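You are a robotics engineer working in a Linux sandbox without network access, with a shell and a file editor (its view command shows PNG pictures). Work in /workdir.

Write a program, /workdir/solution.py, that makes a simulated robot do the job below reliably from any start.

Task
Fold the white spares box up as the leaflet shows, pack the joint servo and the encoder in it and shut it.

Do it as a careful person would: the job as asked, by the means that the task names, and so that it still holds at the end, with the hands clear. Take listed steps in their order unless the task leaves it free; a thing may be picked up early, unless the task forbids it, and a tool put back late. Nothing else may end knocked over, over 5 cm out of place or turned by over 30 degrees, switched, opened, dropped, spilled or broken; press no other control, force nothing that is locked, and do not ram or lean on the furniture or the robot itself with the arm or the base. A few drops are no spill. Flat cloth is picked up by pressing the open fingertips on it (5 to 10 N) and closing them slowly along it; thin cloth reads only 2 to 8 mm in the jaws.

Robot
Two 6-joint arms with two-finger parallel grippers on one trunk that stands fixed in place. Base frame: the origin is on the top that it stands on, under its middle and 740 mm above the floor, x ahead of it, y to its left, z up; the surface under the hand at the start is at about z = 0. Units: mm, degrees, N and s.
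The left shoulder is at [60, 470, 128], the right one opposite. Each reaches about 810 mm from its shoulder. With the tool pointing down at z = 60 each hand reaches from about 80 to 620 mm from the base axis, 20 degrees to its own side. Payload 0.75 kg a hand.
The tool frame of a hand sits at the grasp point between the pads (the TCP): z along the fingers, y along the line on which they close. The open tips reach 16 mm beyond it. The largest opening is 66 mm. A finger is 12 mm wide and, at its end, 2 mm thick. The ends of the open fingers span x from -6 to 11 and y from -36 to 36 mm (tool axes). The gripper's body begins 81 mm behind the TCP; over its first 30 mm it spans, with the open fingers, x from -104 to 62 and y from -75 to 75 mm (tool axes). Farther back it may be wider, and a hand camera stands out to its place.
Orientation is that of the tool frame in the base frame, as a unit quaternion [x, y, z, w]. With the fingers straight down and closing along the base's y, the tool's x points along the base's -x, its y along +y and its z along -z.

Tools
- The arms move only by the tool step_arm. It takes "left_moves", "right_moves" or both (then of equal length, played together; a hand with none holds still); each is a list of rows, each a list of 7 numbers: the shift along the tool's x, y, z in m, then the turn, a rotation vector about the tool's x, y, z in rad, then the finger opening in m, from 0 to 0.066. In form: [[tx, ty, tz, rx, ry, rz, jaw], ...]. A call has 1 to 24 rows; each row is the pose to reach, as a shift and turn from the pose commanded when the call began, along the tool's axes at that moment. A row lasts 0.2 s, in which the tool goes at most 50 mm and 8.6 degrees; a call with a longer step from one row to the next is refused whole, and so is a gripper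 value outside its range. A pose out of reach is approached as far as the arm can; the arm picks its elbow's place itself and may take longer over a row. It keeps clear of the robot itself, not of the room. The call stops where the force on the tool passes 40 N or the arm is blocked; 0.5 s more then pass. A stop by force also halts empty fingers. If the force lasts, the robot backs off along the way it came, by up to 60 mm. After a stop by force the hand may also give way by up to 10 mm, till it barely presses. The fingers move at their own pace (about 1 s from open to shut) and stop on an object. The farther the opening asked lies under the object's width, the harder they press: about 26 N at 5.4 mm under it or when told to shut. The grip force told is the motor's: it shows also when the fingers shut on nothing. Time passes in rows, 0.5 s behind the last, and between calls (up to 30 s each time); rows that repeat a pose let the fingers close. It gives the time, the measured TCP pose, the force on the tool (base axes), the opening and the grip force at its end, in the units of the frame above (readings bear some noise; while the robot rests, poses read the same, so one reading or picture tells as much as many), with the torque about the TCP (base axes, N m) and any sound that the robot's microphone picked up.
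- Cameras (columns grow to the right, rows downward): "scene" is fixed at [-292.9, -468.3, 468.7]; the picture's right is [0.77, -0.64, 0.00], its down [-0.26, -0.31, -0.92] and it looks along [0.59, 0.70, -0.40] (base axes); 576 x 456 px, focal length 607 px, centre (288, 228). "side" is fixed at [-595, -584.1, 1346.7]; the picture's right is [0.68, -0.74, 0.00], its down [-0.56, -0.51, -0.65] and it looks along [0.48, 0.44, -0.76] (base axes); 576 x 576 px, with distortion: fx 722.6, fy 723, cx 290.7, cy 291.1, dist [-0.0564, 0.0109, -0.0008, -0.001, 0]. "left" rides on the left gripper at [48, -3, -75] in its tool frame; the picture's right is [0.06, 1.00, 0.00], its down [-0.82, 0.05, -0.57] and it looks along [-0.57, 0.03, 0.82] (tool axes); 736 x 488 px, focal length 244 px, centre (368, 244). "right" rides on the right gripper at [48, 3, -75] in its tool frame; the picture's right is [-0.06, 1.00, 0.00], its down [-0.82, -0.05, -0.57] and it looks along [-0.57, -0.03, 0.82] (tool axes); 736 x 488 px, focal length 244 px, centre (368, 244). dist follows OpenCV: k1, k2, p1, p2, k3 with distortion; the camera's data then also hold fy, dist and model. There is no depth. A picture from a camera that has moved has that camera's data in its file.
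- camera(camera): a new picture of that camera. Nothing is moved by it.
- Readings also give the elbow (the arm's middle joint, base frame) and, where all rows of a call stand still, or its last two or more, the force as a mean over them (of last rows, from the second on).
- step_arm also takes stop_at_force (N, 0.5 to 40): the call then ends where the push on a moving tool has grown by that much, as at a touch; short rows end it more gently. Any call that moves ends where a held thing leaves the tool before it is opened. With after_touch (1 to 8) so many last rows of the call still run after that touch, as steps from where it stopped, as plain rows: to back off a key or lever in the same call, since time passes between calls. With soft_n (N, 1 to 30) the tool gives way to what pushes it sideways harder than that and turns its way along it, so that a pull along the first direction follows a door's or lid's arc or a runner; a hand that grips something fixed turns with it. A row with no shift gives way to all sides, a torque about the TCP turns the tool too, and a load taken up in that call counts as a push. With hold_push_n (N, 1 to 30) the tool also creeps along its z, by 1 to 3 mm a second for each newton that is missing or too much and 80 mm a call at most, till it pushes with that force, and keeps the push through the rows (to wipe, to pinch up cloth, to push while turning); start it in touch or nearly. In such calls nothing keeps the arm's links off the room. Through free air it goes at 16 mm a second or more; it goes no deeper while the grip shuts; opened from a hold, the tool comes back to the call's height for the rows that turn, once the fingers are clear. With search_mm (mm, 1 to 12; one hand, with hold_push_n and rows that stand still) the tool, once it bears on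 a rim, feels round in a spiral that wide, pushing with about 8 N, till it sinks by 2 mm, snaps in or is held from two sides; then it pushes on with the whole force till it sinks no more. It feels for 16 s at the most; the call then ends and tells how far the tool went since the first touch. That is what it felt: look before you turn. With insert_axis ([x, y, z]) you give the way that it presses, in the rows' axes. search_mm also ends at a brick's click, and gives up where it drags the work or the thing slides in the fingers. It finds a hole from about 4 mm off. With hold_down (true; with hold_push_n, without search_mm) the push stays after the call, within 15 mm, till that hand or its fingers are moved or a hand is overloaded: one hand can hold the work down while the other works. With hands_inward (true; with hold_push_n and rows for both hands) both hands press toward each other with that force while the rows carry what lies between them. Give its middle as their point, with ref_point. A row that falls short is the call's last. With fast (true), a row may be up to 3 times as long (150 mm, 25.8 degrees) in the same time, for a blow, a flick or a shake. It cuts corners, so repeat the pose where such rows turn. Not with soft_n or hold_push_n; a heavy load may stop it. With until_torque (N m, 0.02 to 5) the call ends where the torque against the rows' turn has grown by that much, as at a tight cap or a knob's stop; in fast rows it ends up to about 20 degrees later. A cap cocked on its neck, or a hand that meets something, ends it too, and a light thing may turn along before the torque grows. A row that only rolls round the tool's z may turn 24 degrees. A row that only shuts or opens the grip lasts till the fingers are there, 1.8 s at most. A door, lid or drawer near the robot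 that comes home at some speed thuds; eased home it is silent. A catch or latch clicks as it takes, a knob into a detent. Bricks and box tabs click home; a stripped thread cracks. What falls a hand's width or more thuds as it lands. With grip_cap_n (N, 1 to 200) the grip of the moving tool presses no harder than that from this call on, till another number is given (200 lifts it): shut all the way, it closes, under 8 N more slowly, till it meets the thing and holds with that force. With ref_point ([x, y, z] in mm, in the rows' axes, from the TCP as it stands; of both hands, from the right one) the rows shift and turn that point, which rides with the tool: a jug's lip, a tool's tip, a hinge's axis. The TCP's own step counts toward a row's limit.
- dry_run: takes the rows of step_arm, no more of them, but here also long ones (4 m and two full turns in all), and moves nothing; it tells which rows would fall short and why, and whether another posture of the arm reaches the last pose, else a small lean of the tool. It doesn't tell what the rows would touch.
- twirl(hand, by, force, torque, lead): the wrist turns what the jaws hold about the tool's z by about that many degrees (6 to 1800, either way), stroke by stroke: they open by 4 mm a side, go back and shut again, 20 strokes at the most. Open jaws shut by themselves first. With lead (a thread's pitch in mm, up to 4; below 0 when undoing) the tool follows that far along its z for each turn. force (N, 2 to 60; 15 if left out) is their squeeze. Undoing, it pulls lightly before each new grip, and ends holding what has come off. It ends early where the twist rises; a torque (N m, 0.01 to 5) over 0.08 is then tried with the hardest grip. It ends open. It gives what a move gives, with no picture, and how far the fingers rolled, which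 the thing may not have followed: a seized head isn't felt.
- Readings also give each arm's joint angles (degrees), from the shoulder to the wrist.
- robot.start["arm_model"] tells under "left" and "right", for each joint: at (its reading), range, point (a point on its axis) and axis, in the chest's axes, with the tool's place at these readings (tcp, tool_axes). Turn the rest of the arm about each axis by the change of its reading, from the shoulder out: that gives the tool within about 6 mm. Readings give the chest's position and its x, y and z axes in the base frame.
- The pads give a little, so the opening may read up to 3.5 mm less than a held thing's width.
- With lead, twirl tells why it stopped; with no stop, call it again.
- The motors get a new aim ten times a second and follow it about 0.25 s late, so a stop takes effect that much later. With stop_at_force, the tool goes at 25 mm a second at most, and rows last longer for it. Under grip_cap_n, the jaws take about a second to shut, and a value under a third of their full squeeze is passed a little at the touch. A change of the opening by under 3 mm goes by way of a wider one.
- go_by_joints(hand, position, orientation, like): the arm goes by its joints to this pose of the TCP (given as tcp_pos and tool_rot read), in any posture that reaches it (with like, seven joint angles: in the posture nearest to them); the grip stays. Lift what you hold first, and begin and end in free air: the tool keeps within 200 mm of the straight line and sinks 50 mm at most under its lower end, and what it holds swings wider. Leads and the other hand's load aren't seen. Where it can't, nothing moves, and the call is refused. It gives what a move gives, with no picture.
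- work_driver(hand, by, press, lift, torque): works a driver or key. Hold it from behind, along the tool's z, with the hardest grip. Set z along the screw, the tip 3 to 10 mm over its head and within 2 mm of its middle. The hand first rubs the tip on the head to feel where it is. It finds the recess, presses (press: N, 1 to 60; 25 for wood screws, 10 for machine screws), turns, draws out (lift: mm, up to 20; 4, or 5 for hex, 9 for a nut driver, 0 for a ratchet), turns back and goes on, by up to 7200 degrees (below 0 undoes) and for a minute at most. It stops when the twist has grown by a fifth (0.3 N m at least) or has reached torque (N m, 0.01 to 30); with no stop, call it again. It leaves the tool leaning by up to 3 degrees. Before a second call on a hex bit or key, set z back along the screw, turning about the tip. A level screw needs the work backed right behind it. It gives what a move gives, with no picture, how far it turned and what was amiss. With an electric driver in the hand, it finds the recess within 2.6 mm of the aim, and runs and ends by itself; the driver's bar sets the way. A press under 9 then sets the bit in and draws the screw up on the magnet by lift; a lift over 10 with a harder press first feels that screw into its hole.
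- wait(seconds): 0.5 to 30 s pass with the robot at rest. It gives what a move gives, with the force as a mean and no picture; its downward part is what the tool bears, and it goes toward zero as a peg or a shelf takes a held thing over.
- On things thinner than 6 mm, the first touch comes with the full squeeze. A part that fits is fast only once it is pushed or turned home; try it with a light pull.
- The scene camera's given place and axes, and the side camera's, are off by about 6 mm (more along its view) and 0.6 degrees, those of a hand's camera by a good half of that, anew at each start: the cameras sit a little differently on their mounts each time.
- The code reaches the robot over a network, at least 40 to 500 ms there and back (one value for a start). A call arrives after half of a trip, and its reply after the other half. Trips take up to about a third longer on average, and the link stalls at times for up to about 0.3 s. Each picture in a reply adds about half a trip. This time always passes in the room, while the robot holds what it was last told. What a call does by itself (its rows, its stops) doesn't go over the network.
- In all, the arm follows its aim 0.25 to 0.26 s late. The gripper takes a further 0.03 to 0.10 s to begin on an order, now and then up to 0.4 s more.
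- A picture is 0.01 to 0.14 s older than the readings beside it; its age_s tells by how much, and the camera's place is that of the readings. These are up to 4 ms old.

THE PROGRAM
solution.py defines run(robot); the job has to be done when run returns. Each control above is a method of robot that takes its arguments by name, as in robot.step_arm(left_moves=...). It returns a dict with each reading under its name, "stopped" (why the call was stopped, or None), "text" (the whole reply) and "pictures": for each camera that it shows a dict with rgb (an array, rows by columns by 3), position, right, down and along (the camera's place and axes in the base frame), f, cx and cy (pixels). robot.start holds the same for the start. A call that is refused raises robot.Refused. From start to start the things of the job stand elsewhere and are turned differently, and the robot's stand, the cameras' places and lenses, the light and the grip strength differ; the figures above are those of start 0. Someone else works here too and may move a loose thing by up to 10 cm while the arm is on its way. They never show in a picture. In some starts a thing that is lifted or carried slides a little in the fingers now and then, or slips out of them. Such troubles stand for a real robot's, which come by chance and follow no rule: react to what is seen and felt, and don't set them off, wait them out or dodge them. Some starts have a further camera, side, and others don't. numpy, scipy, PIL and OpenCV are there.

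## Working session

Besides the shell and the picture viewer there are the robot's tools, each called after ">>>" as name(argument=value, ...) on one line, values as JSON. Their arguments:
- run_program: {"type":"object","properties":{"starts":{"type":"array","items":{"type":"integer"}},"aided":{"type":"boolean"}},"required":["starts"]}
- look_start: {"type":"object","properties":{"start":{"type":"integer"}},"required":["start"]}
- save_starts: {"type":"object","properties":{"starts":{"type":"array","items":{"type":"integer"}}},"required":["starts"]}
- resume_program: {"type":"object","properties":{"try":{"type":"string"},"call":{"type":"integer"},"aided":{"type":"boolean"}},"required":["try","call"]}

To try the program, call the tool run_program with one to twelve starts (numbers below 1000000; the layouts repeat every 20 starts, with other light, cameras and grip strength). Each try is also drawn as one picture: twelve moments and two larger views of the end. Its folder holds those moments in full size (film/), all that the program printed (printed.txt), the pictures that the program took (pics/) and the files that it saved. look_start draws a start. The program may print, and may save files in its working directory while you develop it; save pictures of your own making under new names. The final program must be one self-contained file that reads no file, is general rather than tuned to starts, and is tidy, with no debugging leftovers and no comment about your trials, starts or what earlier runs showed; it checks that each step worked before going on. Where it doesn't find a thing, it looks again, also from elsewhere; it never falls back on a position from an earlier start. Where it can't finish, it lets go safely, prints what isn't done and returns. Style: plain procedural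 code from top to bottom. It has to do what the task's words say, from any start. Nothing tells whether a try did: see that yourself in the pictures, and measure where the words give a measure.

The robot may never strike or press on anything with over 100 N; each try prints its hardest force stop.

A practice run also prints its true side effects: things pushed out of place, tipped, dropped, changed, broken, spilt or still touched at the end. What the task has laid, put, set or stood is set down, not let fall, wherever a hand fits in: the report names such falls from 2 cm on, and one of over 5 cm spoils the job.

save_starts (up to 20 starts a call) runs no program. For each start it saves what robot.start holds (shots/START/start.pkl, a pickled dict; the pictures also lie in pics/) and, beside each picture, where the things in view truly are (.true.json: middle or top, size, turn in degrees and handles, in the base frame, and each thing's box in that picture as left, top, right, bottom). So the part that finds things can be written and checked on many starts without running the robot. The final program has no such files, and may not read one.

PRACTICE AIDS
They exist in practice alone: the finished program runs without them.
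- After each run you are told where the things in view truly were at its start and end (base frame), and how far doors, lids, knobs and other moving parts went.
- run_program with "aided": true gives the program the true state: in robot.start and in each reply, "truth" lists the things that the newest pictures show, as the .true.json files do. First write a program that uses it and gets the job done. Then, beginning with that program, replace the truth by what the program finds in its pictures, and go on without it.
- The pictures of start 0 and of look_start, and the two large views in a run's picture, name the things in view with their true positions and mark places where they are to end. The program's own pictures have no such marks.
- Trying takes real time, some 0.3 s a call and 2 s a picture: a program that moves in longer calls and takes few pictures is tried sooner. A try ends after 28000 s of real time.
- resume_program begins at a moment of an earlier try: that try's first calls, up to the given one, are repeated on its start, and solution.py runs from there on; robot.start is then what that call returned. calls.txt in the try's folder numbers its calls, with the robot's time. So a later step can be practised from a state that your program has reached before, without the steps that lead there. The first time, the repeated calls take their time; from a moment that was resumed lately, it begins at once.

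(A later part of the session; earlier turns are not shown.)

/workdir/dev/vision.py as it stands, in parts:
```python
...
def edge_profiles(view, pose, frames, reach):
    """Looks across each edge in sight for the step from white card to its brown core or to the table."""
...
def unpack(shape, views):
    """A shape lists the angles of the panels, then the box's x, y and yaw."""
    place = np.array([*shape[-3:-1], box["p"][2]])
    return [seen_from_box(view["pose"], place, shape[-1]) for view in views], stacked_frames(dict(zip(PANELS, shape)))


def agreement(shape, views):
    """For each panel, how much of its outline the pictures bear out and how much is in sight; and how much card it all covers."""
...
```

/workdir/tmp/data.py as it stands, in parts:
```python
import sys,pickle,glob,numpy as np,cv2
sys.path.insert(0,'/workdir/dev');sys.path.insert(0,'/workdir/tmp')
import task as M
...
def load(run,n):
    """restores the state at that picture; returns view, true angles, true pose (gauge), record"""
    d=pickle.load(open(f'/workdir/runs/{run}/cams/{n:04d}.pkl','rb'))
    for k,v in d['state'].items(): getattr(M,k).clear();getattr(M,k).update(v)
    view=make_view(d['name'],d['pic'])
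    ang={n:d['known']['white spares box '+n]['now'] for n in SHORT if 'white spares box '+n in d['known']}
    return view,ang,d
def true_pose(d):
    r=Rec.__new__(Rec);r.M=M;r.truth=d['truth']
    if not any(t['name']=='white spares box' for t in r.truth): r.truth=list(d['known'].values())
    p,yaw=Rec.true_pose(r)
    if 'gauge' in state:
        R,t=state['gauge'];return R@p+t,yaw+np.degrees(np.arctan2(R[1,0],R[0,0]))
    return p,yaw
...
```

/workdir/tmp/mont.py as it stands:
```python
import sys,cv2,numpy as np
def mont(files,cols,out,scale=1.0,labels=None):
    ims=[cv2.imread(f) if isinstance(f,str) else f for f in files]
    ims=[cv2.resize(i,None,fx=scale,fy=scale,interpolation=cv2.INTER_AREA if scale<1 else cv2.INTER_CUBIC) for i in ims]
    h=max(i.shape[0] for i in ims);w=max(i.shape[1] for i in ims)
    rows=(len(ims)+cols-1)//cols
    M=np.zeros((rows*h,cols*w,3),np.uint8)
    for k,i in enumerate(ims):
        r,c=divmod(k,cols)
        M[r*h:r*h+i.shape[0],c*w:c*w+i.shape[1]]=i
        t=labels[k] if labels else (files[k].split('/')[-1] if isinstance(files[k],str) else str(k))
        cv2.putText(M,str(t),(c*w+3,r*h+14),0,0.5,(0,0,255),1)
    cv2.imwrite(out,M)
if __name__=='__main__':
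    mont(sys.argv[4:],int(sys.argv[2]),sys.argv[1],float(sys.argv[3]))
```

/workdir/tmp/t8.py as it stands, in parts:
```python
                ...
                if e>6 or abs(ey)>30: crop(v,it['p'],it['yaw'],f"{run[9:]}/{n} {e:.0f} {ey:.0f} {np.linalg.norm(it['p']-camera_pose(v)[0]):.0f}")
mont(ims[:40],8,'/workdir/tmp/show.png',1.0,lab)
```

>>> run_program(starts=[100,101,102,103,105,108,110,111,112,113,114,115], aided=true)

```text
start 100: the program ran to its end; ended at 1264 s after 358 calls; force stops 0; side effects: none; picture: runs/062_start100/film.png
truly, at the start (base frame, mm): white spares box middle [194.0, 117.0, 2.0], turned 29.0 degrees; joint servo middle [184.0, -83.0, 10.0], turned 142.0 degrees; white spares box inside top [193.0, 118.0, 3.0], turned 29.0 degrees; encoder middle [410.0, -79.0, 10.0], turned -112.0 degrees; white spares box inner wall middle [274.0, -24.0, 2.0], turned to 0.0 degrees (shut 90.0, open 0.0); white spares box wall top middle [260.0, 0.0, 2.0], turned to -0.0 degrees (shut 90.0, open 0.0); leaflet middle [528.0, 259.0, 133.0], turned -94.0 degrees; white spares box right side middle [282.0, 166.0, 2.0], turned to -0.0 degrees (shut 90.0, open 0.0); yellow patch lead middle [352.0, -241.0, 3.0]; white spares box front wall middle [246.0, 24.0, 2.0], turned to -0.0 degrees (shut 90.0, open 0.0); white spares box right back ear middle [230.0, 258.0, 2.0], turned to 0.0 degrees (shut 90.0, open 0.0); white spares box right front ear middle [335.0, 73.0, 2.0], turned to -0.0 degrees (shut 90.0, open 0.0); red patch lead middle [267.0, -241.0, 3.0]; blue patch lead middle [437.0, -242.0, 3.0]; white spares box left front ear middle [159.0, -27.0, 2.0], turned to -0.0 degrees (shut 90.0, open 0.0); white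 spares box right lid wing middle [170.0, 345.0, 2.0], turned to 0.0 degrees (shut 90.0, open 0.0)
truly, at the end (base frame, mm): white spares box middle [209.0, 33.0, 2.0], turned 2.0 degrees; joint servo middle [233.0, 36.0, 13.0], turned 92.0 degrees; white spares box inside top [209.0, 35.0, 3.0], turned 2.0 degrees; encoder middle [174.0, 34.0, 13.0], turned 92.0 degrees; white spares box wall top middle [212.0, -45.0, 51.0], turned to 90.5 degrees (shut 90.0, open 0.0); white spares box lid flap middle [212.0, -37.0, 32.0], turned to 87.5 degrees (shut 90.0, open 0.0); white spares box front wall middle [212.0, -49.0, 26.0], turned to 89.4 degrees (shut 90.0, open 0.0); white spares box inner wall middle [212.0, -41.0, 26.0], turned to 88.6 degrees (shut 90.0, open 0.0); white spares box right front ear middle [259.0, -43.0, 25.0], turned to 89.6 degrees (shut 90.0, open 0.0); white spares box back wall middle [206.0, 116.0, 26.0], turned to 87.3 degrees (shut 90.0, open 0.0); white spares box right back ear middle [255.0, 113.0, 25.0], turned to 89.5 degrees (shut 90.0, open 0.0); white spares box left front ear middle [165.0, -47.0, 26.0], turned to 89.6 degrees (shut 90.0, open 0.0); white spares box lid middle [209.0, 40.0, 51.0], turned to 92.0 degrees (shut 90.0, open 0.0); white spares box left back ear middle [158.0, 110.0, 26.0], turned to 89.4 degrees (shut 90.0, open 0.0); white spares box right lid wing middle [282.0, 40.0, 32.0], turned to 89.2 degrees (shut 90.0, open 0.0); white spares box right side middle [285.0, 36.0, 26.0], turned to 91.2 degrees (shut 90.0, open 0.0)
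truly, parts that move: white spares box inner wall turns from 90 (shut) to 0 (open) degrees: 0 at the start, 0 to 109.6 on the way, 88.6 at the end; white spares box wall top turns from 90 (shut) to 0 (open) degrees: -0 at the start, -0.9 to 97.3 on the way, 90.5 at the end; white spares box right side turns from 90 (shut) to 0 (open) degrees: -0 at the start, -0 to 159.9 on the way, 91.2 at the end; white spares box front wall turns from 90 (shut) to 0 (open) degrees: -0 at the start, -0.1 to 90.8 on the way, 89.4 at the end; white spares box right back ear turns from 90 (shut) to 0 (open) degrees: 0 at the start, -75.4 to 153.5 on the way, 89.5 at the end; white spares box right front ear turns from 90 (shut) to 0 (open) degrees: -0 at the start, -75.4 to 155.1 on the way, 89.6 at the end; white spares box left front ear turns from 90 (shut) to 0 (open) degrees: -0 at the start, -65.8 to 154.5 on the way, 89.6 at the end; white spares box right lid wing turns from 90 (shut) to 0 (open) degrees: 0 at the start, 0 to 150.9 on the way, 89.2 at the end
The box is folded, packed and shut.

start 101: the program ran to its end; ended at 1289 s after 383 calls; force stops 0; side effects: none; picture: runs/062_start101/film.png
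truly, at the start (base frame, mm): white spares box middle [168.0, 152.0, 2.0], turned 33.0 degrees; joint servo middle [115.0, -192.0, 10.0], turned 126.0 degrees; white spares box inside top [167.0, 153.0, 3.0], turned 33.0 degrees; encoder middle [334.0, -138.0, 10.0], turned 148.0 degrees; white spares box right front ear middle [312.0, 116.0, 2.0], turned to -0.0 degrees (shut 90.0, open 0.0); white spares box front wall middle [226.0, 63.0, 2.0], turned to -0.0 degrees (shut 90.0, open 0.0); white spares box wall top middle [241.0, 39.0, 2.0], turned to -0.0 degrees (shut 90.0, open 0.0); white spares box inner wall middle [256.0, 16.0, 2.0], turned to 0.0 degrees (shut 90.0, open 0.0); yellow patch lead middle [302.0, -291.0, 3.0]; leaflet middle [508.0, 107.0, 133.0], turned -92.0 degrees; blue patch lead middle [387.0, -292.0, 3.0]; white spares box right side middle [253.0, 207.0, 2.0], turned to -0.0 degrees (shut 90.0, open 0.0); red patch lead middle [217.0, -291.0, 3.0]; white spares box left front ear middle [142.0, 7.0, 2.0], turned to -0.0 degrees (shut 90.0, open 0.0); white spares box left side middle [83.0, 97.0, 2.0], turned to -0.0 degrees (shut 90.0, open 0.0); yellow banana plug middle [322.0, -393.0, 6.0], turned -93.0 degrees
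truly, at the end (base frame, mm): white spares box middle [208.0, 36.0, 2.0], turned 3.0 degrees; joint servo middle [232.0, 41.0, 13.0], turned 93.0 degrees; white spares box inside top [208.0, 37.0, 3.0], turned 3.0 degrees; encoder middle [172.0, 38.0, 13.0], turned 94.0 degrees; white spares box wall top middle [212.0, -43.0, 50.0], turned to 91.4 degrees (shut 90.0, open 0.0); white spares box lid flap middle [212.0, -34.0, 32.0], turned to 87.5 degrees (shut 90.0, open 0.0); white spares box front wall middle [213.0, -46.0, 26.0], turned to 89.4 degrees (shut 90.0, open 0.0); white spares box inner wall middle [212.0, -39.0, 26.0], turned to 87.7 degrees (shut 90.0, open 0.0); white spares box right front ear middle [259.0, -40.0, 25.0], turned to 89.6 degrees (shut 90.0, open 0.0); white spares box left front ear middle [165.0, -45.0, 26.0], turned to 89.6 degrees (shut 90.0, open 0.0); white spares box back wall middle [203.0, 118.0, 26.0], turned to 87.4 degrees (shut 90.0, open 0.0); white spares box right back ear middle [251.0, 117.0, 25.0], turned to 89.5 degrees (shut 90.0, open 0.0); white spares box lid middle [207.0, 43.0, 51.0], turned to 92.1 degrees (shut 90.0, open 0.0); white spares box left back ear middle [154.0, 111.0, 26.0], turned to 89.4 degrees (shut 90.0, open 0.0); white spares box right lid wing middle [280.0, 44.0, 32.0], turned to 89.1 degrees (shut 90.0, open 0.0); white spares box right side middle [284.0, 40.0, 26.0], turned to 91.1 degrees (shut 90.0, open 0.0)
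truly, parts that move: white spares box right front ear turns from 90 (shut) to 0 (open) degrees: -0 at the start, -74.9 to 155 on the way, 89.6 at the end; white spares box front wall turns from 90 (shut) to 0 (open) degrees: -0 at the start, -0.1 to 91.1 on the way, 89.4 at the end; white spares box wall top turns from 90 (shut) to 0 (open) degrees: -0 at the start, -1.4 to 97.3 on the way, 91.4 at the end; white spares box inner wall turns from 90 (shut) to 0 (open) degrees: 0 at the start, -0.1 to 109.6 on the way, 87.7 at the end; white spares box right side turns from 90 (shut) to 0 (open) degrees: -0 at the start, -0 to 159.8 on the way, 91.1 at the end; white spares box left front ear turns from 90 (shut) to 0 (open) degrees: -0 at the start, -65.7 to 152.5 on the way, 89.6 at the end; white spares box left side turns from 90 (shut) to 0 (open) degrees: -0 at the start, -0 to 156.8 on the way, 89.9 at the end; white spares box right back ear turns from 90 (shut) to 0 (open) degrees: 0 at the start, -74.8 to 153.6 on the way, 89.5 at the end
The box is folded, packed and shut.

start 102: the program ran to its end; ended at 1245 s after 382 calls; force stops 0; side effects: none; picture: runs/062_start102/film.png
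truly, at the start (base frame, mm): white spares box middle [135.0, 224.0, 2.0], turned 9.0 degrees; joint servo middle [98.0, -5.0, 10.0], turned 73.0 degrees; white spares box inside top [135.0, 226.0, 3.0], turned 9.0 degrees; encoder middle [264.0, -44.0, 10.0], turned 87.0 degrees; wiring chart middle [541.0, -497.0, 133.0], turned -90.0 degrees; signal trainer middle [282.0, -498.0, 33.0], turned -90.0 degrees; blue banana plug middle [407.0, -293.0, 6.0], turned -80.0 degrees; blue banana plug middle [367.0, -293.0, 6.0], turned -96.0 degrees; white spares box right back ear middle [219.0, 344.0, 2.0], turned to 0.0 degrees (shut 90.0, open 0.0); yellow banana plug middle [322.0, -293.0, 6.0], turned -93.0 degrees; white spares box right lid wing middle [194.0, 446.0, 2.0], turned to 0.0 degrees (shut 90.0, open 0.0); yellow banana plug middle [282.0, -293.0, 6.0], turned -70.0 degrees; white spares box right side middle [235.0, 239.0, 2.0], turned to -0.0 degrees (shut 90.0, open 0.0); red banana plug middle [237.0, -293.0, 6.0], turned -100.0 degrees; white spares box back wall middle [119.0, 330.0, 2.0], turned to -0.0 degrees (shut 90.0, open 0.0); white spares box lid middle [104.0, 429.0, 2.0], turned to 0.0 degrees (shut 90.0, open 0.0)
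truly, at the end (base frame, mm): white spares box middle [203.0, 34.0, 2.0], turned 0.0 degrees; joint servo middle [228.0, 36.0, 13.0], turned 90.0 degrees; white spares box inside top [203.0, 36.0, 3.0], turned 0.0 degrees; encoder middle [168.0, 36.0, 13.0], turned 89.0 degrees; white spares box wall top middle [202.0, -45.0, 51.0], turned to 83.5 degrees (shut 90.0, open 0.0); white spares box lid flap middle [202.0, -36.0, 33.0], turned to 87.8 degrees (shut 90.0, open 0.0); white spares box front wall middle [202.0, -48.0, 26.0], turned to 89.4 degrees (shut 90.0, open 0.0); white spares box right front ear middle [249.0, -45.0, 26.0], turned to 89.6 degrees (shut 90.0, open 0.0); white spares box inner wall middle [202.0, -41.0, 27.0], turned to 95.7 degrees (shut 90.0, open 0.0); white spares box back wall middle [203.0, 117.0, 26.0], turned to 87.3 degrees (shut 90.0, open 0.0); white spares box right back ear middle [252.0, 112.0, 26.0], turned to 89.4 degrees (shut 90.0, open 0.0); white spares box left front ear middle [155.0, -44.0, 26.0], turned to 89.6 degrees (shut 90.0, open 0.0); white spares box lid middle [203.0, 41.0, 52.0], turned to 91.7 degrees (shut 90.0, open 0.0); white spares box left back ear middle [154.0, 113.0, 26.0], turned to 89.4 degrees (shut 90.0, open 0.0); red patch lead middle [217.0, -191.0, 3.0]; yellow patch lead middle [302.0, -191.0, 3.0]
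truly, parts that move: white spares box right back ear turns from 90 (shut) to 0 (open) degrees: 0 at the start, -75.9 to 154.4 on the way, 89.4 at the end; white spares box right lid wing turns from 90 (shut) to 0 (open) degrees: 0 at the start, 0 to 151.2 on the way, 88.7 at the end; white spares box right side turns from 90 (shut) to 0 (open) degrees: -0 at the start, -0 to 160.1 on the way, 90.4 at the end; white spares box back wall turns from 90 (shut) to 0 (open) degrees: -0 at the start, -0.1 to 90.5 on the way, 87.3 at the end; white spares box lid turns from 90 (shut) to 0 (open) degrees: 0 at the start, -1.7 to 91.7 on the way, 91.7 at the end; white spares box right front ear turns from 90 (shut) to 0 (open) degrees: -0 at the start, -76 to 153.3 on the way, 89.6 at the end; white spares box left back ear turns from 90 (shut) to 0 (open) degrees: 0 at the start, -57.7 to 154.3 on the way, 89.4 at the end; white spares box left side turns from 90 (shut) to 0 (open) degrees: -0 at the start, -0 to 156.8 on the way, 90.4 at the end
The box is folded, packed and shut.

start 103: the program ran to its end; ended at 1319 s after 387 calls; force stops 0; side effects: none; picture: runs/062_start103/film.png
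truly, at the start (base frame, mm): white spares box middle [189.0, 95.0, 2.0], turned -21.0 degrees; joint servo middle [121.0, -183.0, 10.0], turned -42.0 degrees; white spares box inside top [190.0, 97.0, 3.0], turned -21.0 degrees; encoder middle [273.0, -154.0, 10.0], turned 55.0 degrees; white spares box right side middle [284.0, 59.0, 2.0], turned to -0.0 degrees (shut 90.0, open 0.0); white spares box right front ear middle [246.0, -41.0, 2.0], turned to -0.0 degrees (shut 90.0, open 0.0); white spares box right back ear middle [321.0, 158.0, 2.0], turned to 0.0 degrees (shut 90.0, open 0.0); white spares box front wall middle [152.0, -4.0, 2.0], turned to -0.0 degrees (shut 90.0, open 0.0); red patch lead middle [267.0, -291.0, 3.0]; yellow patch lead middle [352.0, -291.0, 3.0]; white spares box wall top middle [142.0, -30.0, 2.0], turned to -0.0 degrees (shut 90.0, open 0.0); white spares box back wall middle [227.0, 194.0, 2.0], turned to -0.0 degrees (shut 90.0, open 0.0); white spares box inner wall middle [132.0, -56.0, 2.0], turned to 0.0 degrees (shut 90.0, open 0.0); blue patch lead middle [437.0, -292.0, 3.0]; white spares box left side middle [95.0, 131.0, 2.0], turned to -0.0 degrees (shut 90.0, open 0.0); red banana plug middle [287.0, -393.0, 6.0], turned -100.0 degrees
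truly, at the end (base frame, mm): white spares box middle [204.0, 33.0, 2.0], turned 2.0 degrees; joint servo middle [241.0, 37.0, 13.0], turned -88.0 degrees; white spares box inside top [204.0, 34.0, 3.0], turned 2.0 degrees; encoder middle [168.0, 34.0, 13.0], turned 92.0 degrees; white spares box wall top middle [206.0, -46.0, 51.0], turned to 81.1 degrees (shut 90.0, open 0.0); white spares box lid flap middle [206.0, -38.0, 31.0], turned to 87.3 degrees (shut 90.0, open 0.0); white spares box front wall middle [207.0, -49.0, 26.0], turned to 89.5 degrees (shut 90.0, open 0.0); white spares box inner wall middle [206.0, -42.0, 27.0], turned to 97.9 degrees (shut 90.0, open 0.0); white spares box right front ear middle [253.0, -44.0, 26.0], turned to 89.6 degrees (shut 90.0, open 0.0); white spares box back wall middle [201.0, 115.0, 26.0], turned to 87.4 degrees (shut 90.0, open 0.0); white spares box right back ear middle [250.0, 113.0, 26.0], turned to 89.5 degrees (shut 90.0, open 0.0); white spares box left front ear middle [159.0, -47.0, 26.0], turned to 89.6 degrees (shut 90.0, open 0.0); white spares box lid middle [204.0, 40.0, 51.0], turned to 92.3 degrees (shut 90.0, open 0.0); white spares box left back ear middle [152.0, 109.0, 26.0], turned to 89.5 degrees (shut 90.0, open 0.0); white spares box right lid wing middle [276.0, 39.0, 32.0], turned to 88.7 degrees (shut 90.0, open 0.0); white spares box right side middle [280.0, 35.0, 26.0], turned to 90.7 degrees (shut 90.0, open 0.0)
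truly, parts that move: white spares box right side turns from 90 (shut) to 0 (open) degrees: -0 at the start, -0 to 160.1 on the way, 90.7 at the end; white spares box right front ear turns from 90 (shut) to 0 (open) degrees: -0 at the start, -76.1 to 154.7 on the way, 89.6 at the end; white spares box right back ear turns from 90 (shut) to 0 (open) degrees: 0 at the start, -76.1 to 153.6 on the way, 89.5 at the end; white spares box front wall turns from 90 (shut) to 0 (open) degrees: -0 at the start, -0.2 to 90.9 on the way, 89.5 at the end; white spares box wall top turns from 90 (shut) to 0 (open) degrees: -0 at the start, -0.7 to 97.3 on the way, 81.1 at the end; white spares box back wall turns from 90 (shut) to 0 (open) degrees: -0 at the start, -0.1 to 90.5 on the way, 87.4 at the end; white spares box inner wall turns from 90 (shut) to 0 (open) degrees: 0 at the start, 0 to 109.3 on the way, 97.9 at the end; white spares box left side turns from 90 (shut) to 0 (open) degrees: -0 at the start, -0 to 156.9 on the way, 90.5 at the end
The box is folded, packed and shut.

start 105: the program ran to its end; ended at 1290 s after 378 calls; force stops 0; side effects: none; picture: runs/062_start105/film.png
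truly, at the start (base frame, mm): white spares box middle [265.0, 118.0, 2.0], turned -17.0 degrees; joint servo middle [335.0, -181.0, 10.0], turned -85.0 degrees; white spares box inside top [265.0, 119.0, 3.0], turned -17.0 degrees; encoder middle [128.0, -68.0, 10.0], turned -166.0 degrees; white spares box right side middle [361.0, 88.0, 2.0], turned to -0.0 degrees (shut 90.0, open 0.0); white spares box right back ear middle [392.0, 189.0, 2.0], turned to 0.0 degrees (shut 90.0, open 0.0); white spares box back wall middle [296.0, 219.0, 2.0], turned to -0.0 degrees (shut 90.0, open 0.0); white spares box right front ear middle [329.0, -15.0, 2.0], turned to -0.0 degrees (shut 90.0, open 0.0); white spares box front wall middle [233.0, 16.0, 2.0], turned to -0.0 degrees (shut 90.0, open 0.0); white spares box inner wall middle [217.0, -37.0, 2.0], turned to 0.0 degrees (shut 90.0, open 0.0); red patch lead middle [317.0, -291.0, 3.0]; white spares box wall top middle [225.0, -10.0, 2.0], turned to -0.0 degrees (shut 90.0, open 0.0); yellow patch lead middle [402.0, -291.0, 3.0]; white spares box left side middle [168.0, 148.0, 2.0], turned to -0.0 degrees (shut 90.0, open 0.0); white spares box right lid wing middle [414.0, 292.0, 2.0], turned to 0.0 degrees (shut 90.0, open 0.0); white spares box left back ear middle [200.0, 249.0, 2.0], turned to 0.0 degrees (shut 90.0, open 0.0)
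truly, at the end (base frame, mm): white spares box middle [211.0, 35.0, 2.0], turned 1.0 degrees; white spares box inside top [211.0, 36.0, 3.0], turned 1.0 degrees; encoder middle [176.0, 36.0, 13.0], turned 90.0 degrees; white spares box wall top middle [212.0, -44.0, 51.0], turned to 83.5 degrees (shut 90.0, open 0.0); white spares box lid flap middle [212.0, -36.0, 32.0], turned to 87.4 degrees (shut 90.0, open 0.0); white spares box front wall middle [212.0, -47.0, 26.0], turned to 89.5 degrees (shut 90.0, open 0.0); white spares box right front ear middle [259.0, -43.0, 26.0], turned to 89.6 degrees (shut 90.0, open 0.0); white spares box inner wall middle [212.0, -40.0, 27.0], turned to 95.6 degrees (shut 90.0, open 0.0); white spares box back wall middle [211.0, 117.0, 26.0], turned to 87.4 degrees (shut 90.0, open 0.0); white spares box right back ear middle [259.0, 114.0, 26.0], turned to 89.5 degrees (shut 90.0, open 0.0); white spares box left front ear middle [165.0, -44.0, 26.0], turned to 89.6 degrees (shut 90.0, open 0.0); white spares box lid middle [211.0, 42.0, 51.0], turned to 92.2 degrees (shut 90.0, open 0.0); white spares box left back ear middle [162.0, 113.0, 26.0], turned to 89.5 degrees (shut 90.0, open 0.0); white spares box right lid wing middle [284.0, 39.0, 32.0], turned to 88.1 degrees (shut 90.0, open 0.0); white spares box right side middle [288.0, 35.0, 26.0], turned to 90.7 degrees (shut 90.0, open 0.0); white spares box left lid wing middle [139.0, 38.0, 32.0], turned to 88.3 degrees (shut 90.0, open 0.0)
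truly, parts that move: white spares box right side turns from 90 (shut) to 0 (open) degrees: -0 at the start, -0 to 160.2 on the way, 90.7 at the end; white spares box right back ear turns from 90 (shut) to 0 (open) degrees: 0 at the start, -76.3 to 154.1 on the way, 89.5 at the end; white spares box back wall turns from 90 (shut) to 0 (open) degrees: -0 at the start, -0.1 to 90.5 on the way, 87.4 at the end; white spares box right front ear turns from 90 (shut) to 0 (open) degrees: -0 at the start, -76.3 to 154.3 on the way, 89.6 at the end; white spares box front wall turns from 90 (shut) to 0 (open) degrees: -0 at the start, -0.2 to 90.8 on the way, 89.5 at the end; white spares box inner wall turns from 90 (shut) to 0 (open) degrees: 0 at the start, -0.2 to 110.1 on the way, 95.6 at the end; white spares box wall top turns from 90 (shut) to 0 (open) degrees: -0 at the start, -1.5 to 97.4 on the way, 83.5 at the end; white spares box left side turns from 90 (shut) to 0 (open) degrees: -0 at the start, -0 to 157.1 on the way, 90.7 at the end
The box is folded, packed and shut.

start 108: the simulator could not run this start; take another

start 110: the simulator could not run this start; take another

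start 111: the program ran to its end; ended at 1082 s after 347 calls; force stops 0; side effects: none; picture: runs/062_start111/film.png
truly, at the start (base frame, mm): white spares box middle [225.0, 24.0, 2.0], turned 18.0 degrees; joint servo middle [158.0, -215.0, 10.0], turned -31.0 degrees; white spares box inside top [225.0, 25.0, 3.0], turned 18.0 degrees; encoder middle [461.0, -129.0, 10.0], turned -26.0 degrees; white spares box right side middle [322.0, 55.0, 2.0], turned to -0.0 degrees (shut 90.0, open 0.0); white spares box right front ear middle [354.0, -48.0, 2.0], turned to -0.0 degrees (shut 90.0, open 0.0); white spares box right back ear middle [289.0, 155.0, 2.0], turned to 0.0 degrees (shut 90.0, open 0.0); white spares box front wall middle [258.0, -77.0, 2.0], turned to -0.0 degrees (shut 90.0, open 0.0); white spares box back wall middle [193.0, 125.0, 2.0], turned to -0.0 degrees (shut 90.0, open 0.0); yellow banana plug middle [382.0, -393.0, 6.0], turned -70.0 degrees; yellow banana plug middle [422.0, -393.0, 6.0], turned -93.0 degrees; white spares box wall top middle [266.0, -104.0, 2.0], turned to -0.0 degrees (shut 90.0, open 0.0); red banana plug middle [337.0, -393.0, 6.0], turned -100.0 degrees; blue banana plug middle [467.0, -393.0, 6.0], turned -96.0 degrees; yellow patch lead middle [402.0, -291.0, 3.0]; leaflet middle [607.0, 26.0, 133.0], turned -90.0 degrees
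truly, at the end (base frame, mm): white spares box middle [203.0, 36.0, 2.0], turned 5.0 degrees; joint servo middle [240.0, 40.0, 13.0], turned -85.0 degrees; white spares box inside top [203.0, 38.0, 3.0], turned 5.0 degrees; encoder middle [173.0, 34.0, 13.0], turned -85.0 degrees; white spares box wall top middle [210.0, -42.0, 51.0], turned to 83.7 degrees (shut 90.0, open 0.0); white spares box lid flap middle [210.0, -34.0, 33.0], turned to 87.7 degrees (shut 90.0, open 0.0); white spares box front wall middle [211.0, -46.0, 26.0], turned to 89.4 degrees (shut 90.0, open 0.0); white spares box inner wall middle [210.0, -38.0, 27.0], turned to 95.4 degrees (shut 90.0, open 0.0); white spares box right front ear middle [257.0, -38.0, 26.0], turned to 89.6 degrees (shut 90.0, open 0.0); white spares box left front ear middle [164.0, -47.0, 26.0], turned to 89.6 degrees (shut 90.0, open 0.0); white spares box back wall middle [195.0, 118.0, 26.0], turned to 87.3 degrees (shut 90.0, open 0.0); white spares box right back ear middle [244.0, 119.0, 26.0], turned to 89.4 degrees (shut 90.0, open 0.0); white spares box lid middle [202.0, 43.0, 52.0], turned to 91.8 degrees (shut 90.0, open 0.0); white spares box left back ear middle [147.0, 109.0, 26.0], turned to 89.5 degrees (shut 90.0, open 0.0); white spares box right lid wing middle [275.0, 47.0, 33.0], turned to 88.5 degrees (shut 90.0, open 0.0); white spares box right side middle [279.0, 43.0, 26.0], turned to 90.0 degrees (shut 90.0, open 0.0)
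truly, parts that move: white spares box right side turns from 90 (shut) to 0 (open) degrees: -0 at the start, -0 to 159.5 on the way, 90 at the end; white spares box right front ear turns from 90 (shut) to 0 (open) degrees: -0 at the start, -74.1 to 153.3 on the way, 89.6 at the end; white spares box right back ear turns from 90 (shut) to 0 (open) degrees: 0 at the start, -74 to 153.4 on the way, 89.4 at the end; white spares box front wall turns from 90 (shut) to 0 (open) degrees: -0 at the start, -0.1 to 91.2 on the way, 89.4 at the end; white spares box back wall turns from 90 (shut) to 0 (open) degrees: -0 at the start, -0.1 to 90.5 on the way, 87.3 at the end; white spares box wall top turns from 90 (shut) to 0 (open) degrees: -0 at the start, -1.2 to 97.4 on the way, 83.7 at the end; white spares box right lid wing turns from 90 (shut) to 0 (open) degrees: 0 at the start, 0 to 151.2 on the way, 88.5 at the end; white spares box lid turns from 90 (shut) to 0 (open) degrees: 0 at the start, -1.7 to 91.8 on the way, 91.8 at the end
The box is folded, packed and shut.

start 112: the simulator could not run this start; take another

start 113: the simulator could not run this start; take another

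start 114: the program ran to its end; ended at 1205 s after 356 calls; force stops 0; side effects: none; picture: runs/062_start114/film.png
truly, at the start (base frame, mm): white spares box middle [201.0, -20.0, 2.0], turned 35.0 degrees; joint servo middle [212.0, -210.0, 10.0], turned 42.0 degrees; white spares box inside top [200.0, -19.0, 3.0], turned 35.0 degrees; encoder middle [411.0, -173.0, 10.0], turned 141.0 degrees; white spares box right side middle [284.0, 39.0, 2.0], turned to -0.0 degrees (shut 90.0, open 0.0); white spares box right front ear middle [346.0, -49.0, 2.0], turned to -0.0 degrees (shut 90.0, open 0.0); white spares box front wall middle [263.0, -107.0, 2.0], turned to -0.0 degrees (shut 90.0, open 0.0); white spares box right back ear middle [222.0, 125.0, 2.0], turned to 0.0 degrees (shut 90.0, open 0.0); white spares box wall top middle [279.0, -129.0, 2.0], turned to -0.0 degrees (shut 90.0, open 0.0); red patch lead middle [317.0, -341.0, 3.0]; white spares box inner wall middle [295.0, -152.0, 2.0], turned to 0.0 degrees (shut 90.0, open 0.0); white spares box back wall middle [140.0, 67.0, 2.0], turned to -0.0 degrees (shut 90.0, open 0.0); yellow patch lead middle [402.0, -341.0, 3.0]; white spares box left side middle [119.0, -79.0, 2.0], turned to -0.0 degrees (shut 90.0, open 0.0); white spares box left front ear middle [181.0, -166.0, 2.0], turned to -0.0 degrees (shut 90.0, open 0.0); red banana plug middle [337.0, -443.0, 6.0], turned -100.0 degrees
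truly, at the end (base frame, mm): white spares box middle [207.0, 32.0, 2.0], turned 4.0 degrees; joint servo middle [232.0, 38.0, 13.0], turned 93.0 degrees; white spares box inside top [207.0, 34.0, 3.0], turned 4.0 degrees; encoder middle [171.0, 36.0, 13.0], turned 67.0 degrees; white spares box wall top middle [212.0, -46.0, 50.0], turned to 92.8 degrees (shut 90.0, open 0.0); white spares box lid flap middle [212.0, -38.0, 33.0], turned to 87.7 degrees (shut 90.0, open 0.0); white spares box front wall middle [212.0, -49.0, 26.0], turned to 89.4 degrees (shut 90.0, open 0.0); white spares box right front ear middle [259.0, -43.0, 26.0], turned to 89.6 degrees (shut 90.0, open 0.0); white spares box inner wall middle [212.0, -42.0, 26.0], turned to 86.4 degrees (shut 90.0, open 0.0); white spares box back wall middle [201.0, 115.0, 26.0], turned to 87.3 degrees (shut 90.0, open 0.0); white spares box right back ear middle [251.0, 114.0, 26.0], turned to 89.4 degrees (shut 90.0, open 0.0); white spares box left front ear middle [166.0, -49.0, 25.0], turned to 89.6 degrees (shut 90.0, open 0.0); white spares box left back ear middle [153.0, 107.0, 25.0], turned to 89.5 degrees (shut 90.0, open 0.0); white spares box lid middle [206.0, 39.0, 52.0], turned to 91.8 degrees (shut 90.0, open 0.0); white spares box right lid wing middle [279.0, 41.0, 33.0], turned to 88.3 degrees (shut 90.0, open 0.0); white spares box right side middle [283.0, 37.0, 26.0], turned to 89.9 degrees (shut 90.0, open 0.0)
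truly, parts that move: white spares box right side turns from 90 (shut) to 0 (open) degrees: -0 at the start, -0 to 160.4 on the way, 89.9 at the end; white spares box right front ear turns from 90 (shut) to 0 (open) degrees: -0 at the start, -76.8 to 154.1 on the way, 89.6 at the end; white spares box front wall turns from 90 (shut) to 0 (open) degrees: -0 at the start, -0.2 to 91.4 on the way, 89.4 at the end; white spares box right back ear turns from 90 (shut) to 0 (open) degrees: 0 at the start, -76.8 to 154.5 on the way, 89.4 at the end; white spares box wall top turns from 90 (shut) to 0 (open) degrees: -0 at the start, -0.8 to 97.1 on the way, 92.8 at the end; white spares box inner wall turns from 90 (shut) to 0 (open) degrees: 0 at the start, -0.2 to 109.3 on the way, 86.4 at the end; white spares box back wall turns from 90 (shut) to 0 (open) degrees: -0 at the start, -0.1 to 90.5 on the way, 87.3 at the end; white spares box left side turns from 90 (shut) to 0 (open) degrees: -0 at the start, -0 to 156.7 on the way, 91.3 at the end
The box is folded, packed and shut.

start 115: the simulator could not run this start; take another
```

```bash
cd /workdir; ls -d runs/062*; for s in 108 110 112 113 115; do ls runs/062_start$s 2>/dev/null | tr '\n' ' '; tail -3 runs/062_start$s/log.txt 2>/dev/null| cut -c1-200; done; df -h /workdir | tail -1; free -g | head -2; for s in 100 101 102 103 105 111 114; do echo "--- $s"; cat runs/062_start$s/printed.txt; grep "TROUBLE\|hitch\|clear y\|== end" runs/062_start$s/log.txt | cut -c1-170; grep look runs/062_start$s/log.txt | awk '{printf "%s/%s ", $3,$4}'; echo; grep "gape" runs/062_start$s/log.txt | tail -1; done
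```

```text
runs/062_start100
runs/062_start101
runs/062_start102
runs/062_start103
runs/062_start105
runs/062_start108
runs/062_start110
runs/062_start111
runs/062_start112
runs/062_start113
runs/062_start114
runs/062_start115
cams log.txt marks.pkl pics printed.txt solution.py [56] look 0.99 1s [206.8  43.3  -0.4] err[-0.2 -0.4 -0.1]  | 
calibrated lllllrrrrr 0.35 [207.9  43.6   0.3] -0.4
gauge [ 0.9 -1.6  0.3] 0.4
cams log.txt marks.pkl pics printed.txt solution.py [88] look 0.99 1s [196.5 122.1  24.5] err[-0.1  0.1 -0.3]  | box[196 122  25   0]
spots {'left': array([  0, 130]), 'right': array([   0, -130])}
[90] dragged l[ -0.5 129.1   4.6] err[-0.5 -0.9  0.6] F[-6.  3.  6.] w0.0 r[  -1.9 -133.9    2.9] err[-1.9 -3.9 -1.1] F[ 0. -2.  9.] w0.0 | box[222  46   9   0]
cams log.txt marks.pkl pics printed.txt solution.py spots {'left': array([  0, 230]), 'right': array([   0, -150])}
[66] dragged l[ -0.  230.8   3.1] err[-0.   0.8 -0.9] F[-5.  3.  5.] w0.0 r[  -0.6 -152.8    2.3] err[-0.6 -2.8 -1.7] F[3. 5. 8.] w0.3 | box[204  41   0   0]
[73] look 0.99 1s [205.1  43.8  -0.3] err[-0.6  0.6 -0.1]  | 
cams log.txt marks.pkl pics printed.txt solution.py [82] look 0.99 1s [286.5 134.1  -9.4] err[-0.  -0.3 -0. ]  | 
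spots {'left': array([  0, 210]), 'right': array([   0, -130])}
[84] dragged l[ -0.7 211.1   3.2] err[-0.7  1.1 -0.8] F[9. 1. 6.] w0.0 r[  -1.5 -132.7    2.6] err[-1.5 -2.7 -1.4] F[2. 4. 9.] w0.1 | box[219  51  -1   0]
cams log.txt marks.pkl pics printed.txt solution.py spots {'left': array([  0, 230]), 'right': array([   0, -150])}
[60] dragged l[  0.3 230.2   3.3] err[ 0.3  0.2 -0.7] F[-7.  2.  7.] w0.1 r[  -2.2 -153.2    2.8] err[-2.2 -3.2 -1.2] F[ 4. -2.  6.] w0.0 | box[202  35   1   0]
[67] look 0.99 1s [205.2  37.2   1.1] err[-0.4  0.1 -0.1]  | 
/dev/vda        252G  6.1G   76G   8% /
               total        used        free      shared  buff/cache   available
Mem:               3           0           3           0           0           3
--- 100
The box is folded, packed and shut.
clear y 40.0
== end: call 358, t 1261, real 2846
0.97/1s 0.95/1s 0.96/1s 0.98/1s 0.95/1s 0.94/1s 0.94/1s 0.95/1s 0.93/5s 0.93/1s 0.87/5s 0.92/1s 0.90/3s 0.90/3s 0.89/2s 0.94/51s 
   gape 0 [('servo', array([29.1,  1.7]), True), ('encoder', array([-30.8,   2.6]), True)]
--- 101
The box is folded, packed and shut.
clear y 40.0
== end: call 383, t 1286, real 2917
0.98/1s 0.98/1s 0.98/1s 0.98/1s 0.95/1s 0.92/1s 0.90/3s 0.89/5s 0.87/65s 0.87/1s 0.82/4s 0.85/8s 0.84/12s 0.83/4s 0.83/3s 0.74/45s 
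   gape 0 [('servo', array([26.5, -7.9]), True), ('encoder', array([-34.2,  -8.6]), True)]
--- 102
The box is folded, packed and shut.
clear y 93.0
== end: call 382, t 1242, real 2865
0.98/1s 0.99/1s 0.99/1s 0.99/1s 0.95/1s 0.94/2s 0.94/2s 0.94/1s 0.93/3s 0.94/1s 0.93/1s 0.89/1s 0.91/1s 0.89/3s 0.89/5s 0.89/7s 0.91/39s 
   gape 1 [('servo', array([30.5,  2. ]), True), ('encoder', array([-30.2,   0.8]), True)]
--- 103
The box is folded, packed and shut.
clear y 40.0
   hitch stopped in row 5 (right hand): the held thing left the tool; the commanded pose is now the measured one
== end: call 387, t 1316, real 2937
0.98/1s 0.98/1s 0.98/1s 0.98/1s 0.93/3s 0.89/7s 0.88/4s 0.87/12s 0.86/55s 0.85/3s 0.75/13s 0.79/10s 0.74/22s 0.75/9s 0.75/3s 0.72/47s 
   gape -1 [('servo', array([ 34. , -10.8]), True), ('encoder', array([-31.9, -10.3]), True)]
--- 105
The box is folded, packed and shut.
clear y 40.0
== end: call 378, t 1287, real 2794
0.99/0s 0.99/41s 0.99/1s 0.99/1s 0.96/1s 0.94/2s 0.94/1s 0.94/1s 0.93/1s 0.93/1s 0.87/4s 0.90/1s 0.88/3s 0.88/3s 0.88/1s 0.90/49s 
   gape 0 [('servo', array([31.5,  1. ]), True), ('encoder', array([-30.6,   1.2]), True)]
--- 111
The box is folded, packed and shut.
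clear y 40.0
== end: call 347, t 1080, real 2538
0.99/1s 0.99/1s 0.99/1s 0.95/1s 0.93/2s 0.93/1s 0.94/1s 0.90/5s 0.91/1s 0.86/6s 0.88/3s 0.87/8s 0.87/2s 0.87/2s 0.88/49s 
   gape 1 [('servo', array([34.4,  0.4]), True), ('encoder', array([-31.2,   0.2]), True)]
--- 114
The box is folded, packed and shut.
clear y 40.0
== end: call 356, t 1202, real 2762
0.98/1s 0.98/1s 0.98/1s 0.99/1s 0.96/1s 0.94/2s 0.95/1s 0.95/1s 0.91/6s 0.94/1s 0.90/1s 0.90/2s 0.89/2s 0.89/3s 0.89/2s 0.91/52s 
   gape 0 [('servo', array([29.2,  0.9]), True), ('encoder', array([-33.9,   0.9]), True)]
```

```bash
cd /workdir && dmesg 2>/dev/null | tail -5; for s in 101 103; do echo "--- $s"; grep "look\|calib\|gauge\|set down\|== " runs/062_start$s/log.txt | cut -c1-190 | sed 's/|.*//' ; done
```

```text
--- 101
calibrated lllllrrrrr 0.36 [171.6 151.1  -0.3] 32.7
gauge [ 4.1 -1.8 -0.3] -0.2
[41] set down r[-244.  -285.7    6.3] err[-0.2 -1.1  0.3] F[-1. -2.  3.] w39.0 
[58] set down r[-290.  -208.     8.9] err[-0.5 -0.3  2.9] F[-3. -5. 15.] w39.0 
[82] look 0.98 1s [171.6 151.   32.6] err[-0.1 -0.1 -0. ]  
[91] look 0.98 1s [203.5  44.5   3.3] err[-0.2 -0.1  0.1]  
[100] look 0.98 1s [206.4  38.    0.1] err[-0.  -0.3  0.2]  
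calibrated lllllrrrrr 0.41 [204.5  37.7  -0.1] -0.0
gauge [ 1.5 -2.8 -0.1] -0.0
[129] look 0.98 1s [204.8  37.5  -0.1] err[ 0.6  0.2 -0. ]  
== fold the right side up: call 129, t 296, real 1164
[153] look 0.95 1s [204.6  39.4   1.4] err[ 0.7  0.  -0.3]  
== fold the left side up: call 153, t 380, real 1300
[177] look 0.92 1s [204.6  39.4   2.1] err[ 0.5 -0.  -0.1]  
== fold the back ears in: call 177, t 462, real 1430
[200] look 0.90 3s [204.9  38.4   2.1] err[ 0.8 -0.1 -0.1]  
== fold the front ears in: call 200, t 551, real 1579
[223] look 0.89 5s [205.3  38.5   2.2] err[ 0.5  0.1 -0.2]  
== roll the front wall over: call 223, t 645, real 1734
[259] look 0.87 65s [205.3  40.2   3. ] err[ 0.5  1.8 -0.3] WT92-4 IW87+5 
== crease the back wall: call 259, t 763, real 2034
[272] look 0.87 1s [206.1  39.2   3.4] err[ 0.3  1.8 -0.5] LBE88+3 WT92-4 IW87+5 
== raise the back wall: call 272, t 838, real 2136
[286] look 0.82 4s [207.   39.2   3.5] err[ 0.9  1.8 -0.5] WT92-4 IW87+5 
== fold the wings in: call 286, t 894, real 2223
[308] look 0.85 8s [207.4  37.4   3.3] err[ 0.7  1.8 -0.6] WT92-4 IW87+5 
== fold the flap in: call 308, t 988, real 2397
[322] look 0.84 12s [207.5  36.9   3.5] err[ 0.5  1.5 -0.5] WT92-4 IW87+5 
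== pack the servo: call 322, t 1056, real 2529
[333] set down r[30.7 -0.4  7.8] err[-0.3 -0.4 -1.2] F[4. 9. 2.] w39.0 
[340] look 0.83 4s [207.5  36.9   3.5] err[ 0.4  1.5 -0.5] WT92-4 IW87+5 
== pack the encoder: call 340, t 1135, real 2630
[351] set down r[-31.6  -0.2   8.2] err[ 0.4 -0.2 -0.8] F[3. 9. 4.] w39.7 
[358] look 0.83 3s [207.5  36.9   3.5] err[ 0.5  1.5 -0.5] WT92-4 IW87+5 
== shut the lid: call 358, t 1199, real 2723
[383] look 0.74 45s [209.1  46.    3.1] err[-0.2 11.6 -0.1] WT91-3 IW88+4 BW87+9 LID92-14 FL88-12 
== end: call 383, t 1286, real 2917
--- 103
calibrated lllllrrrrr 0.35 [195.1  94.5   1. ] -21.6
gauge [ 5.8 -1.8  1. ] -0.5
[41] set down r[  47.  -321.3    6.7] err[ 1.  -1.2  0.7] F[ 1. -6.  4.] w39.0 
[58] set down r[ -35.  -331.5    5.9] err[ 0.8 -0.6 -0.1] F[-1.  1.  3.] w39.8 
[82] look 0.98 1s [195.3  94.6 -21.6] err[-0.2 -0.2  0. ]  
[91] look 0.98 1s [205.2  44.4  -3.7] err[-0.9  0.2 -0.3]  
[100] look 0.98 1s [207.4  40.5  -0.6] err[-0.9  0.3 -0. ]  
calibrated lllllrrrrr 0.38 [208.1  39.8   1.2] -0.5
gauge [ 5.1 -2.4  1.2] -0.5
[129] look 0.98 1s [208.1  40.1  -0.6] err[ 0.   0.4 -0. ]  
== fold the right side up: call 129, t 287, real 1129
[153] look 0.93 3s [207.7  41.5   0.7] err[ 0.   0.3 -0.5]  
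== fold the left side up: call 153, t 369, real 1264
[177] look 0.89 7s [207.2  41.2   1. ] err[-0.2  0.5 -0.2]  
== fold the back ears in: call 177, t 451, real 1399
[200] look 0.88 4s [207.4  40.1   0.8] err[ 0.   0.3 -0.4]  
== fold the front ears in: call 200, t 548, real 1554
[223] look 0.87 12s [207.8  39.9   1. ] err[ 0.1  0.4 -0.2]  
== roll the front wall over: call 223, t 642, real 1712
[263] look 0.86 55s [207.2  40.1   1.5] err[-0.2  1.5 -0.2] RFE90-3 LFE90+10 WT80-38 IW98-11 
== crease the back wall: call 263, t 773, real 2004
[276] look 0.85 3s [208.1  39.6   1.8] err[-0.2  1.9 -0.5] LBE88+3 WT81+7 IW98-6 BW16+4 LID-0-4 
== raise the back wall: call 276, t 847, real 2107
[290] look 0.75 13s [207.7  37.9   2. ] err[-0.3  2.2 -0.4] WT81+7 IW98-6 
== fold the wings in: call 290, t 906, real 2210
[312] look 0.79 10s [208.4  36.1   1.5] err[-0.3  1.7 -0.1] WT81+7 IW98-6 BW40+4 LID4-4 
== fold the flap in: call 312, t 1009, real 2387
[326] look 0.74 22s [208.1  34.9   1.6] err[-0.2  2.2 -0. ] WT81+7 IW98-6 BW35+3 LID4-3 
== pack the servo: call 326, t 1078, real 2538
[337] set down r[31.1 -0.2  8.1] err[ 0.1 -0.2 -0.9] F[-2. -4. -1.] w39.0 
[344] look 0.75 9s [208.   34.9   1.6] err[-0.3  2.2 -0.1] WT81+7 IW98-6 
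== pack the encoder: call 344, t 1159, real 2643
[355] set down r[-32.3  -0.4   8.7] err[-0.3 -0.4 -0.3] F[-1.  1.  3.] w39.7 
[362] look 0.75 3s [208.   34.9   1.5] err[-0.3  2.2 -0.1] WT81+7 IW98-6 
== shut the lid: call 362, t 1227, real 2740
[387] look 0.72 47s [207.1  44.5   1.2] err[-1.7 12.8 -0. ] WT81+7 IW98-6 BW87+11 RW89-29 LW88-18 FL87-12 
== end: call 387, t 1316, real 2937
```

```bash
cd /workdir && for s in 100 102 105 111 114; do echo "--- $s"; grep "look" runs/062_start$s/log.txt | cut -c1-190 | sed 's/|.*//; s/look//' | tail -8; done
```

```text
--- 100
[232]  0.93 5s [206.7  38.1   1.7] err[0.3 1.6 0.1] RFE90-4 WT91-4 IW88+4 
[245]  0.93 1s [207.2  36.2   1.9] err[ 0.1  1.8 -0.2] RBE88+4 IW88+4 BW16+3 
[259]  0.87 5s [207.5  34.7   1.9] err[-0.2  1.6 -0.2] IW88+4 
[281]  0.92 1s [208.1  32.    1.6] err[-0.   1.6  0.2] IW88+4 
[295]  0.90 3s [208.2  31.5   1.6] err[0.2 1.4 0.2] IW88+4 
[313]  0.90 3s [208.1  31.5   1.6] err[0.  1.4 0.2] IW88+4 
[333]  0.89 2s [208.   31.6   1.6] err[-0.1  1.5  0.2] IW88+4 
[358]  0.94 51s [207.9  29.7   1.3] err[-0.2  1.6 -0.1] IW89+3 BW87+4 LID92-6 
--- 102
[258]  0.94 1s [207.8  42.8  -0. ] err[-0.2  0.7 -0. ] WT83+5 IW96-4 
[271]  0.93 1s [207.8  41.7   0.1] err[0.1 1.  0. ] RBE88+3 LBE88+3 WT83+5 IW96-4 BW16+4 LID-0-4 
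[285]  0.89 1s [207.2  40.4   0.3] err[-0.2  1.   0.2] WT83+5 IW96-4 
[307]  0.91 1s [207.8  39.7   0. ] err[-0.2  1.4  0. ] WT83+5 IW96-4 BW41+4 LID4-4 
[321]  0.89 3s [207.5  38.4  -0. ] err[ 0.1  1.  -0. ] WT83+5 IW96-4 
[339]  0.89 5s [207.7  38.7   0. ] err[ 0.3  1.3 -0. ] WT83+5 IW96-4 
[357]  0.89 7s [207.5  38.6  -0. ] err[ 0.1  1.2 -0. ] WT83+5 IW96-4 
[382]  0.91 39s [206.5  36.    0. ] err[-1.6  1.3  0. ] WT84+4 IW96-4 
--- 105
[254]  0.93 1s [202.7  42.1   0.7] err[ 0.   1.3 -0. ] WT83+5 IW96-4 
[267]  0.93 1s [203.3  41.    0.9] err[-0.1  1.9 -0.1] WT84+4 IW96-4 LID-0-3 
[281]  0.87 4s [203.3  40.5   1. ] err[-0.1  1.7 -0. ] WT84+4 IW96-4 
[303]  0.90 1s [203.4  39.    1. ] err[-0.4  1.9  0. ] WT84+4 IW96-4 
[317]  0.88 3s [203.5  38.3   1.2] err[-0.3  1.9 -0.1] WT84+4 IW96-4 
[335]  0.88 3s [203.5  38.3   1.2] err[-0.3  1.9 -0.2] WT84+4 IW96-4 
[353]  0.88 1s [203.4  38.4   1.2] err[-0.4  1.7 -0.2] WT84+4 IW96-4 
[378]  0.90 49s [201.8  36.    0.9] err[-1.6  2.1 -0. ] WT84+4 IW96-4 BW87+3 
--- 111
[223]  0.90 5s [206.   42.1   4.5] err[ 0.2  0.7 -0.1] WT84+4 IW96-4 
[236]  0.91 1s [206.1  42.3   4.7] err[-0.2  1.5  0.1] LBE88+3 WT84+4 IW95-3 BW16+4 LID-0-4 
[250]  0.86 6s [206.1  41.9   4.8] err[-0.6  1.2  0.2] WT84+4 IW95-3 
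[272]  0.88 3s [207.2  42.1   4.8] err[-0.1  1.4  0.2] WT84+4 IW95-3 BW40+3 
[286]  0.87 8s [206.9  41.7   4.9] err[-0.1  1.6  0.2] WT84+4 IW95-3 
[304]  0.87 2s [206.8  41.4   4.8] err[-0.2  1.3  0.1] WT84+4 IW95-3 
[322]  0.87 2s [206.8  41.5   4.8] err[-0.2  1.4  0.2] WT84+4 IW95-3 BW37+3 
[347]  0.88 49s [205.6  39.2   5.3] err[-2.   1.5  0.2] WT84+4 IW95-3 BW87+3 RW88-14 
--- 114
[232]  0.91 6s [201.4  42.3   2.9] err[-0.6  1.5  0. ] RFE90-5 LFE90-4 WT95+7 
[245]  0.94 1s [202.5  41.3   3.2] err[-0.8  1.8  0. ] WT94-6 IW85+7 
[259]  0.90 1s [202.6  40.2   3.5] err[-0.7  1.7 -0.1] WT94-6 IW85+7 
[281]  0.90 2s [201.8  38.7   3.6] err[-0.5  1.8 -0. ] WT94-6 IW85+7 FL-5-3 
[295]  0.89 2s [201.6  38.    3.8] err[-0.7  1.8  0.2] WT94-6 IW86+6 
[313]  0.89 3s [201.6  38.1   3.8] err[-0.7  1.9  0.2] WT94-6 IW86+6 
[331]  0.89 2s [201.5  38.    3.8] err[-0.8  1.8  0.2] WT94-6 IW86+6 
[356]  0.91 52s [201.5  38.4   4. ] err[-1.5  2.1  0.4] WT93-5 IW86+6 
```

```bash
cd /workdir && cat > tmp/t10.py <<'E'
import sys;sys.path.insert(0,'/workdir/tmp')
from data import *
run,n=sys.argv[1],int(sys.argv[2])
vs=[load(run,k)[0] for k in (n-4,n-3,n-1,n)];v,a,d=load(run,n)
p,yaw=true_pose(d);shape=np.r_[[a.get(k,0) for k in PANELS],p[:2],yaw]
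poses,frames=unpack(shape,vs);ims=[]
for view,pose in zip(vs,poses):
    panels,rim,pixels,across,length,drop,steps=edge_profiles(view,pose,frames,3)
    ev=(np.clip(drop/0.1,0,1)*(1-(steps/4)**2)).max(1)
    c=np.clip(pixels.mean(0),[150,125],[586,363]).astype(int);S=2.4
    im=cv2.resize(view['rgb'][c[1]-125:c[1]+125,c[0]-150:c[0]+150,::-1].copy(),None,fx=S,fy=S,interpolation=cv2.INTER_CUBIC)
    for px,e in zip(pixels,ev):
        cv2.circle(im,tuple(np.round(((px-c+[150,125]+0.5)*S-0.5)*16).astype(int)),20,(0,int(255*e),int(255*(1-e))),-1,cv2.LINE_AA,4)
    ims.append(im);print(view['name'],ev.mean().round(2),np.percentile(drop.max(1),[25,50,75])*100)
f,i,c=agreement(shape,vs);print(f.sum()/i.sum())
mont(ims,2,'/workdir/tmp/show.png')
E
python tmp/t10.py 062_start103 326;
```

```text
left 0.78 [ 8.1 11.5 17.1]
right 0.49 [ 2.2  6.3 11.9]
left 0.91 [11.2 15.3 19.7]
right 0.69 [ 6.3  8.6 19.4]
0.7332600269495547
```

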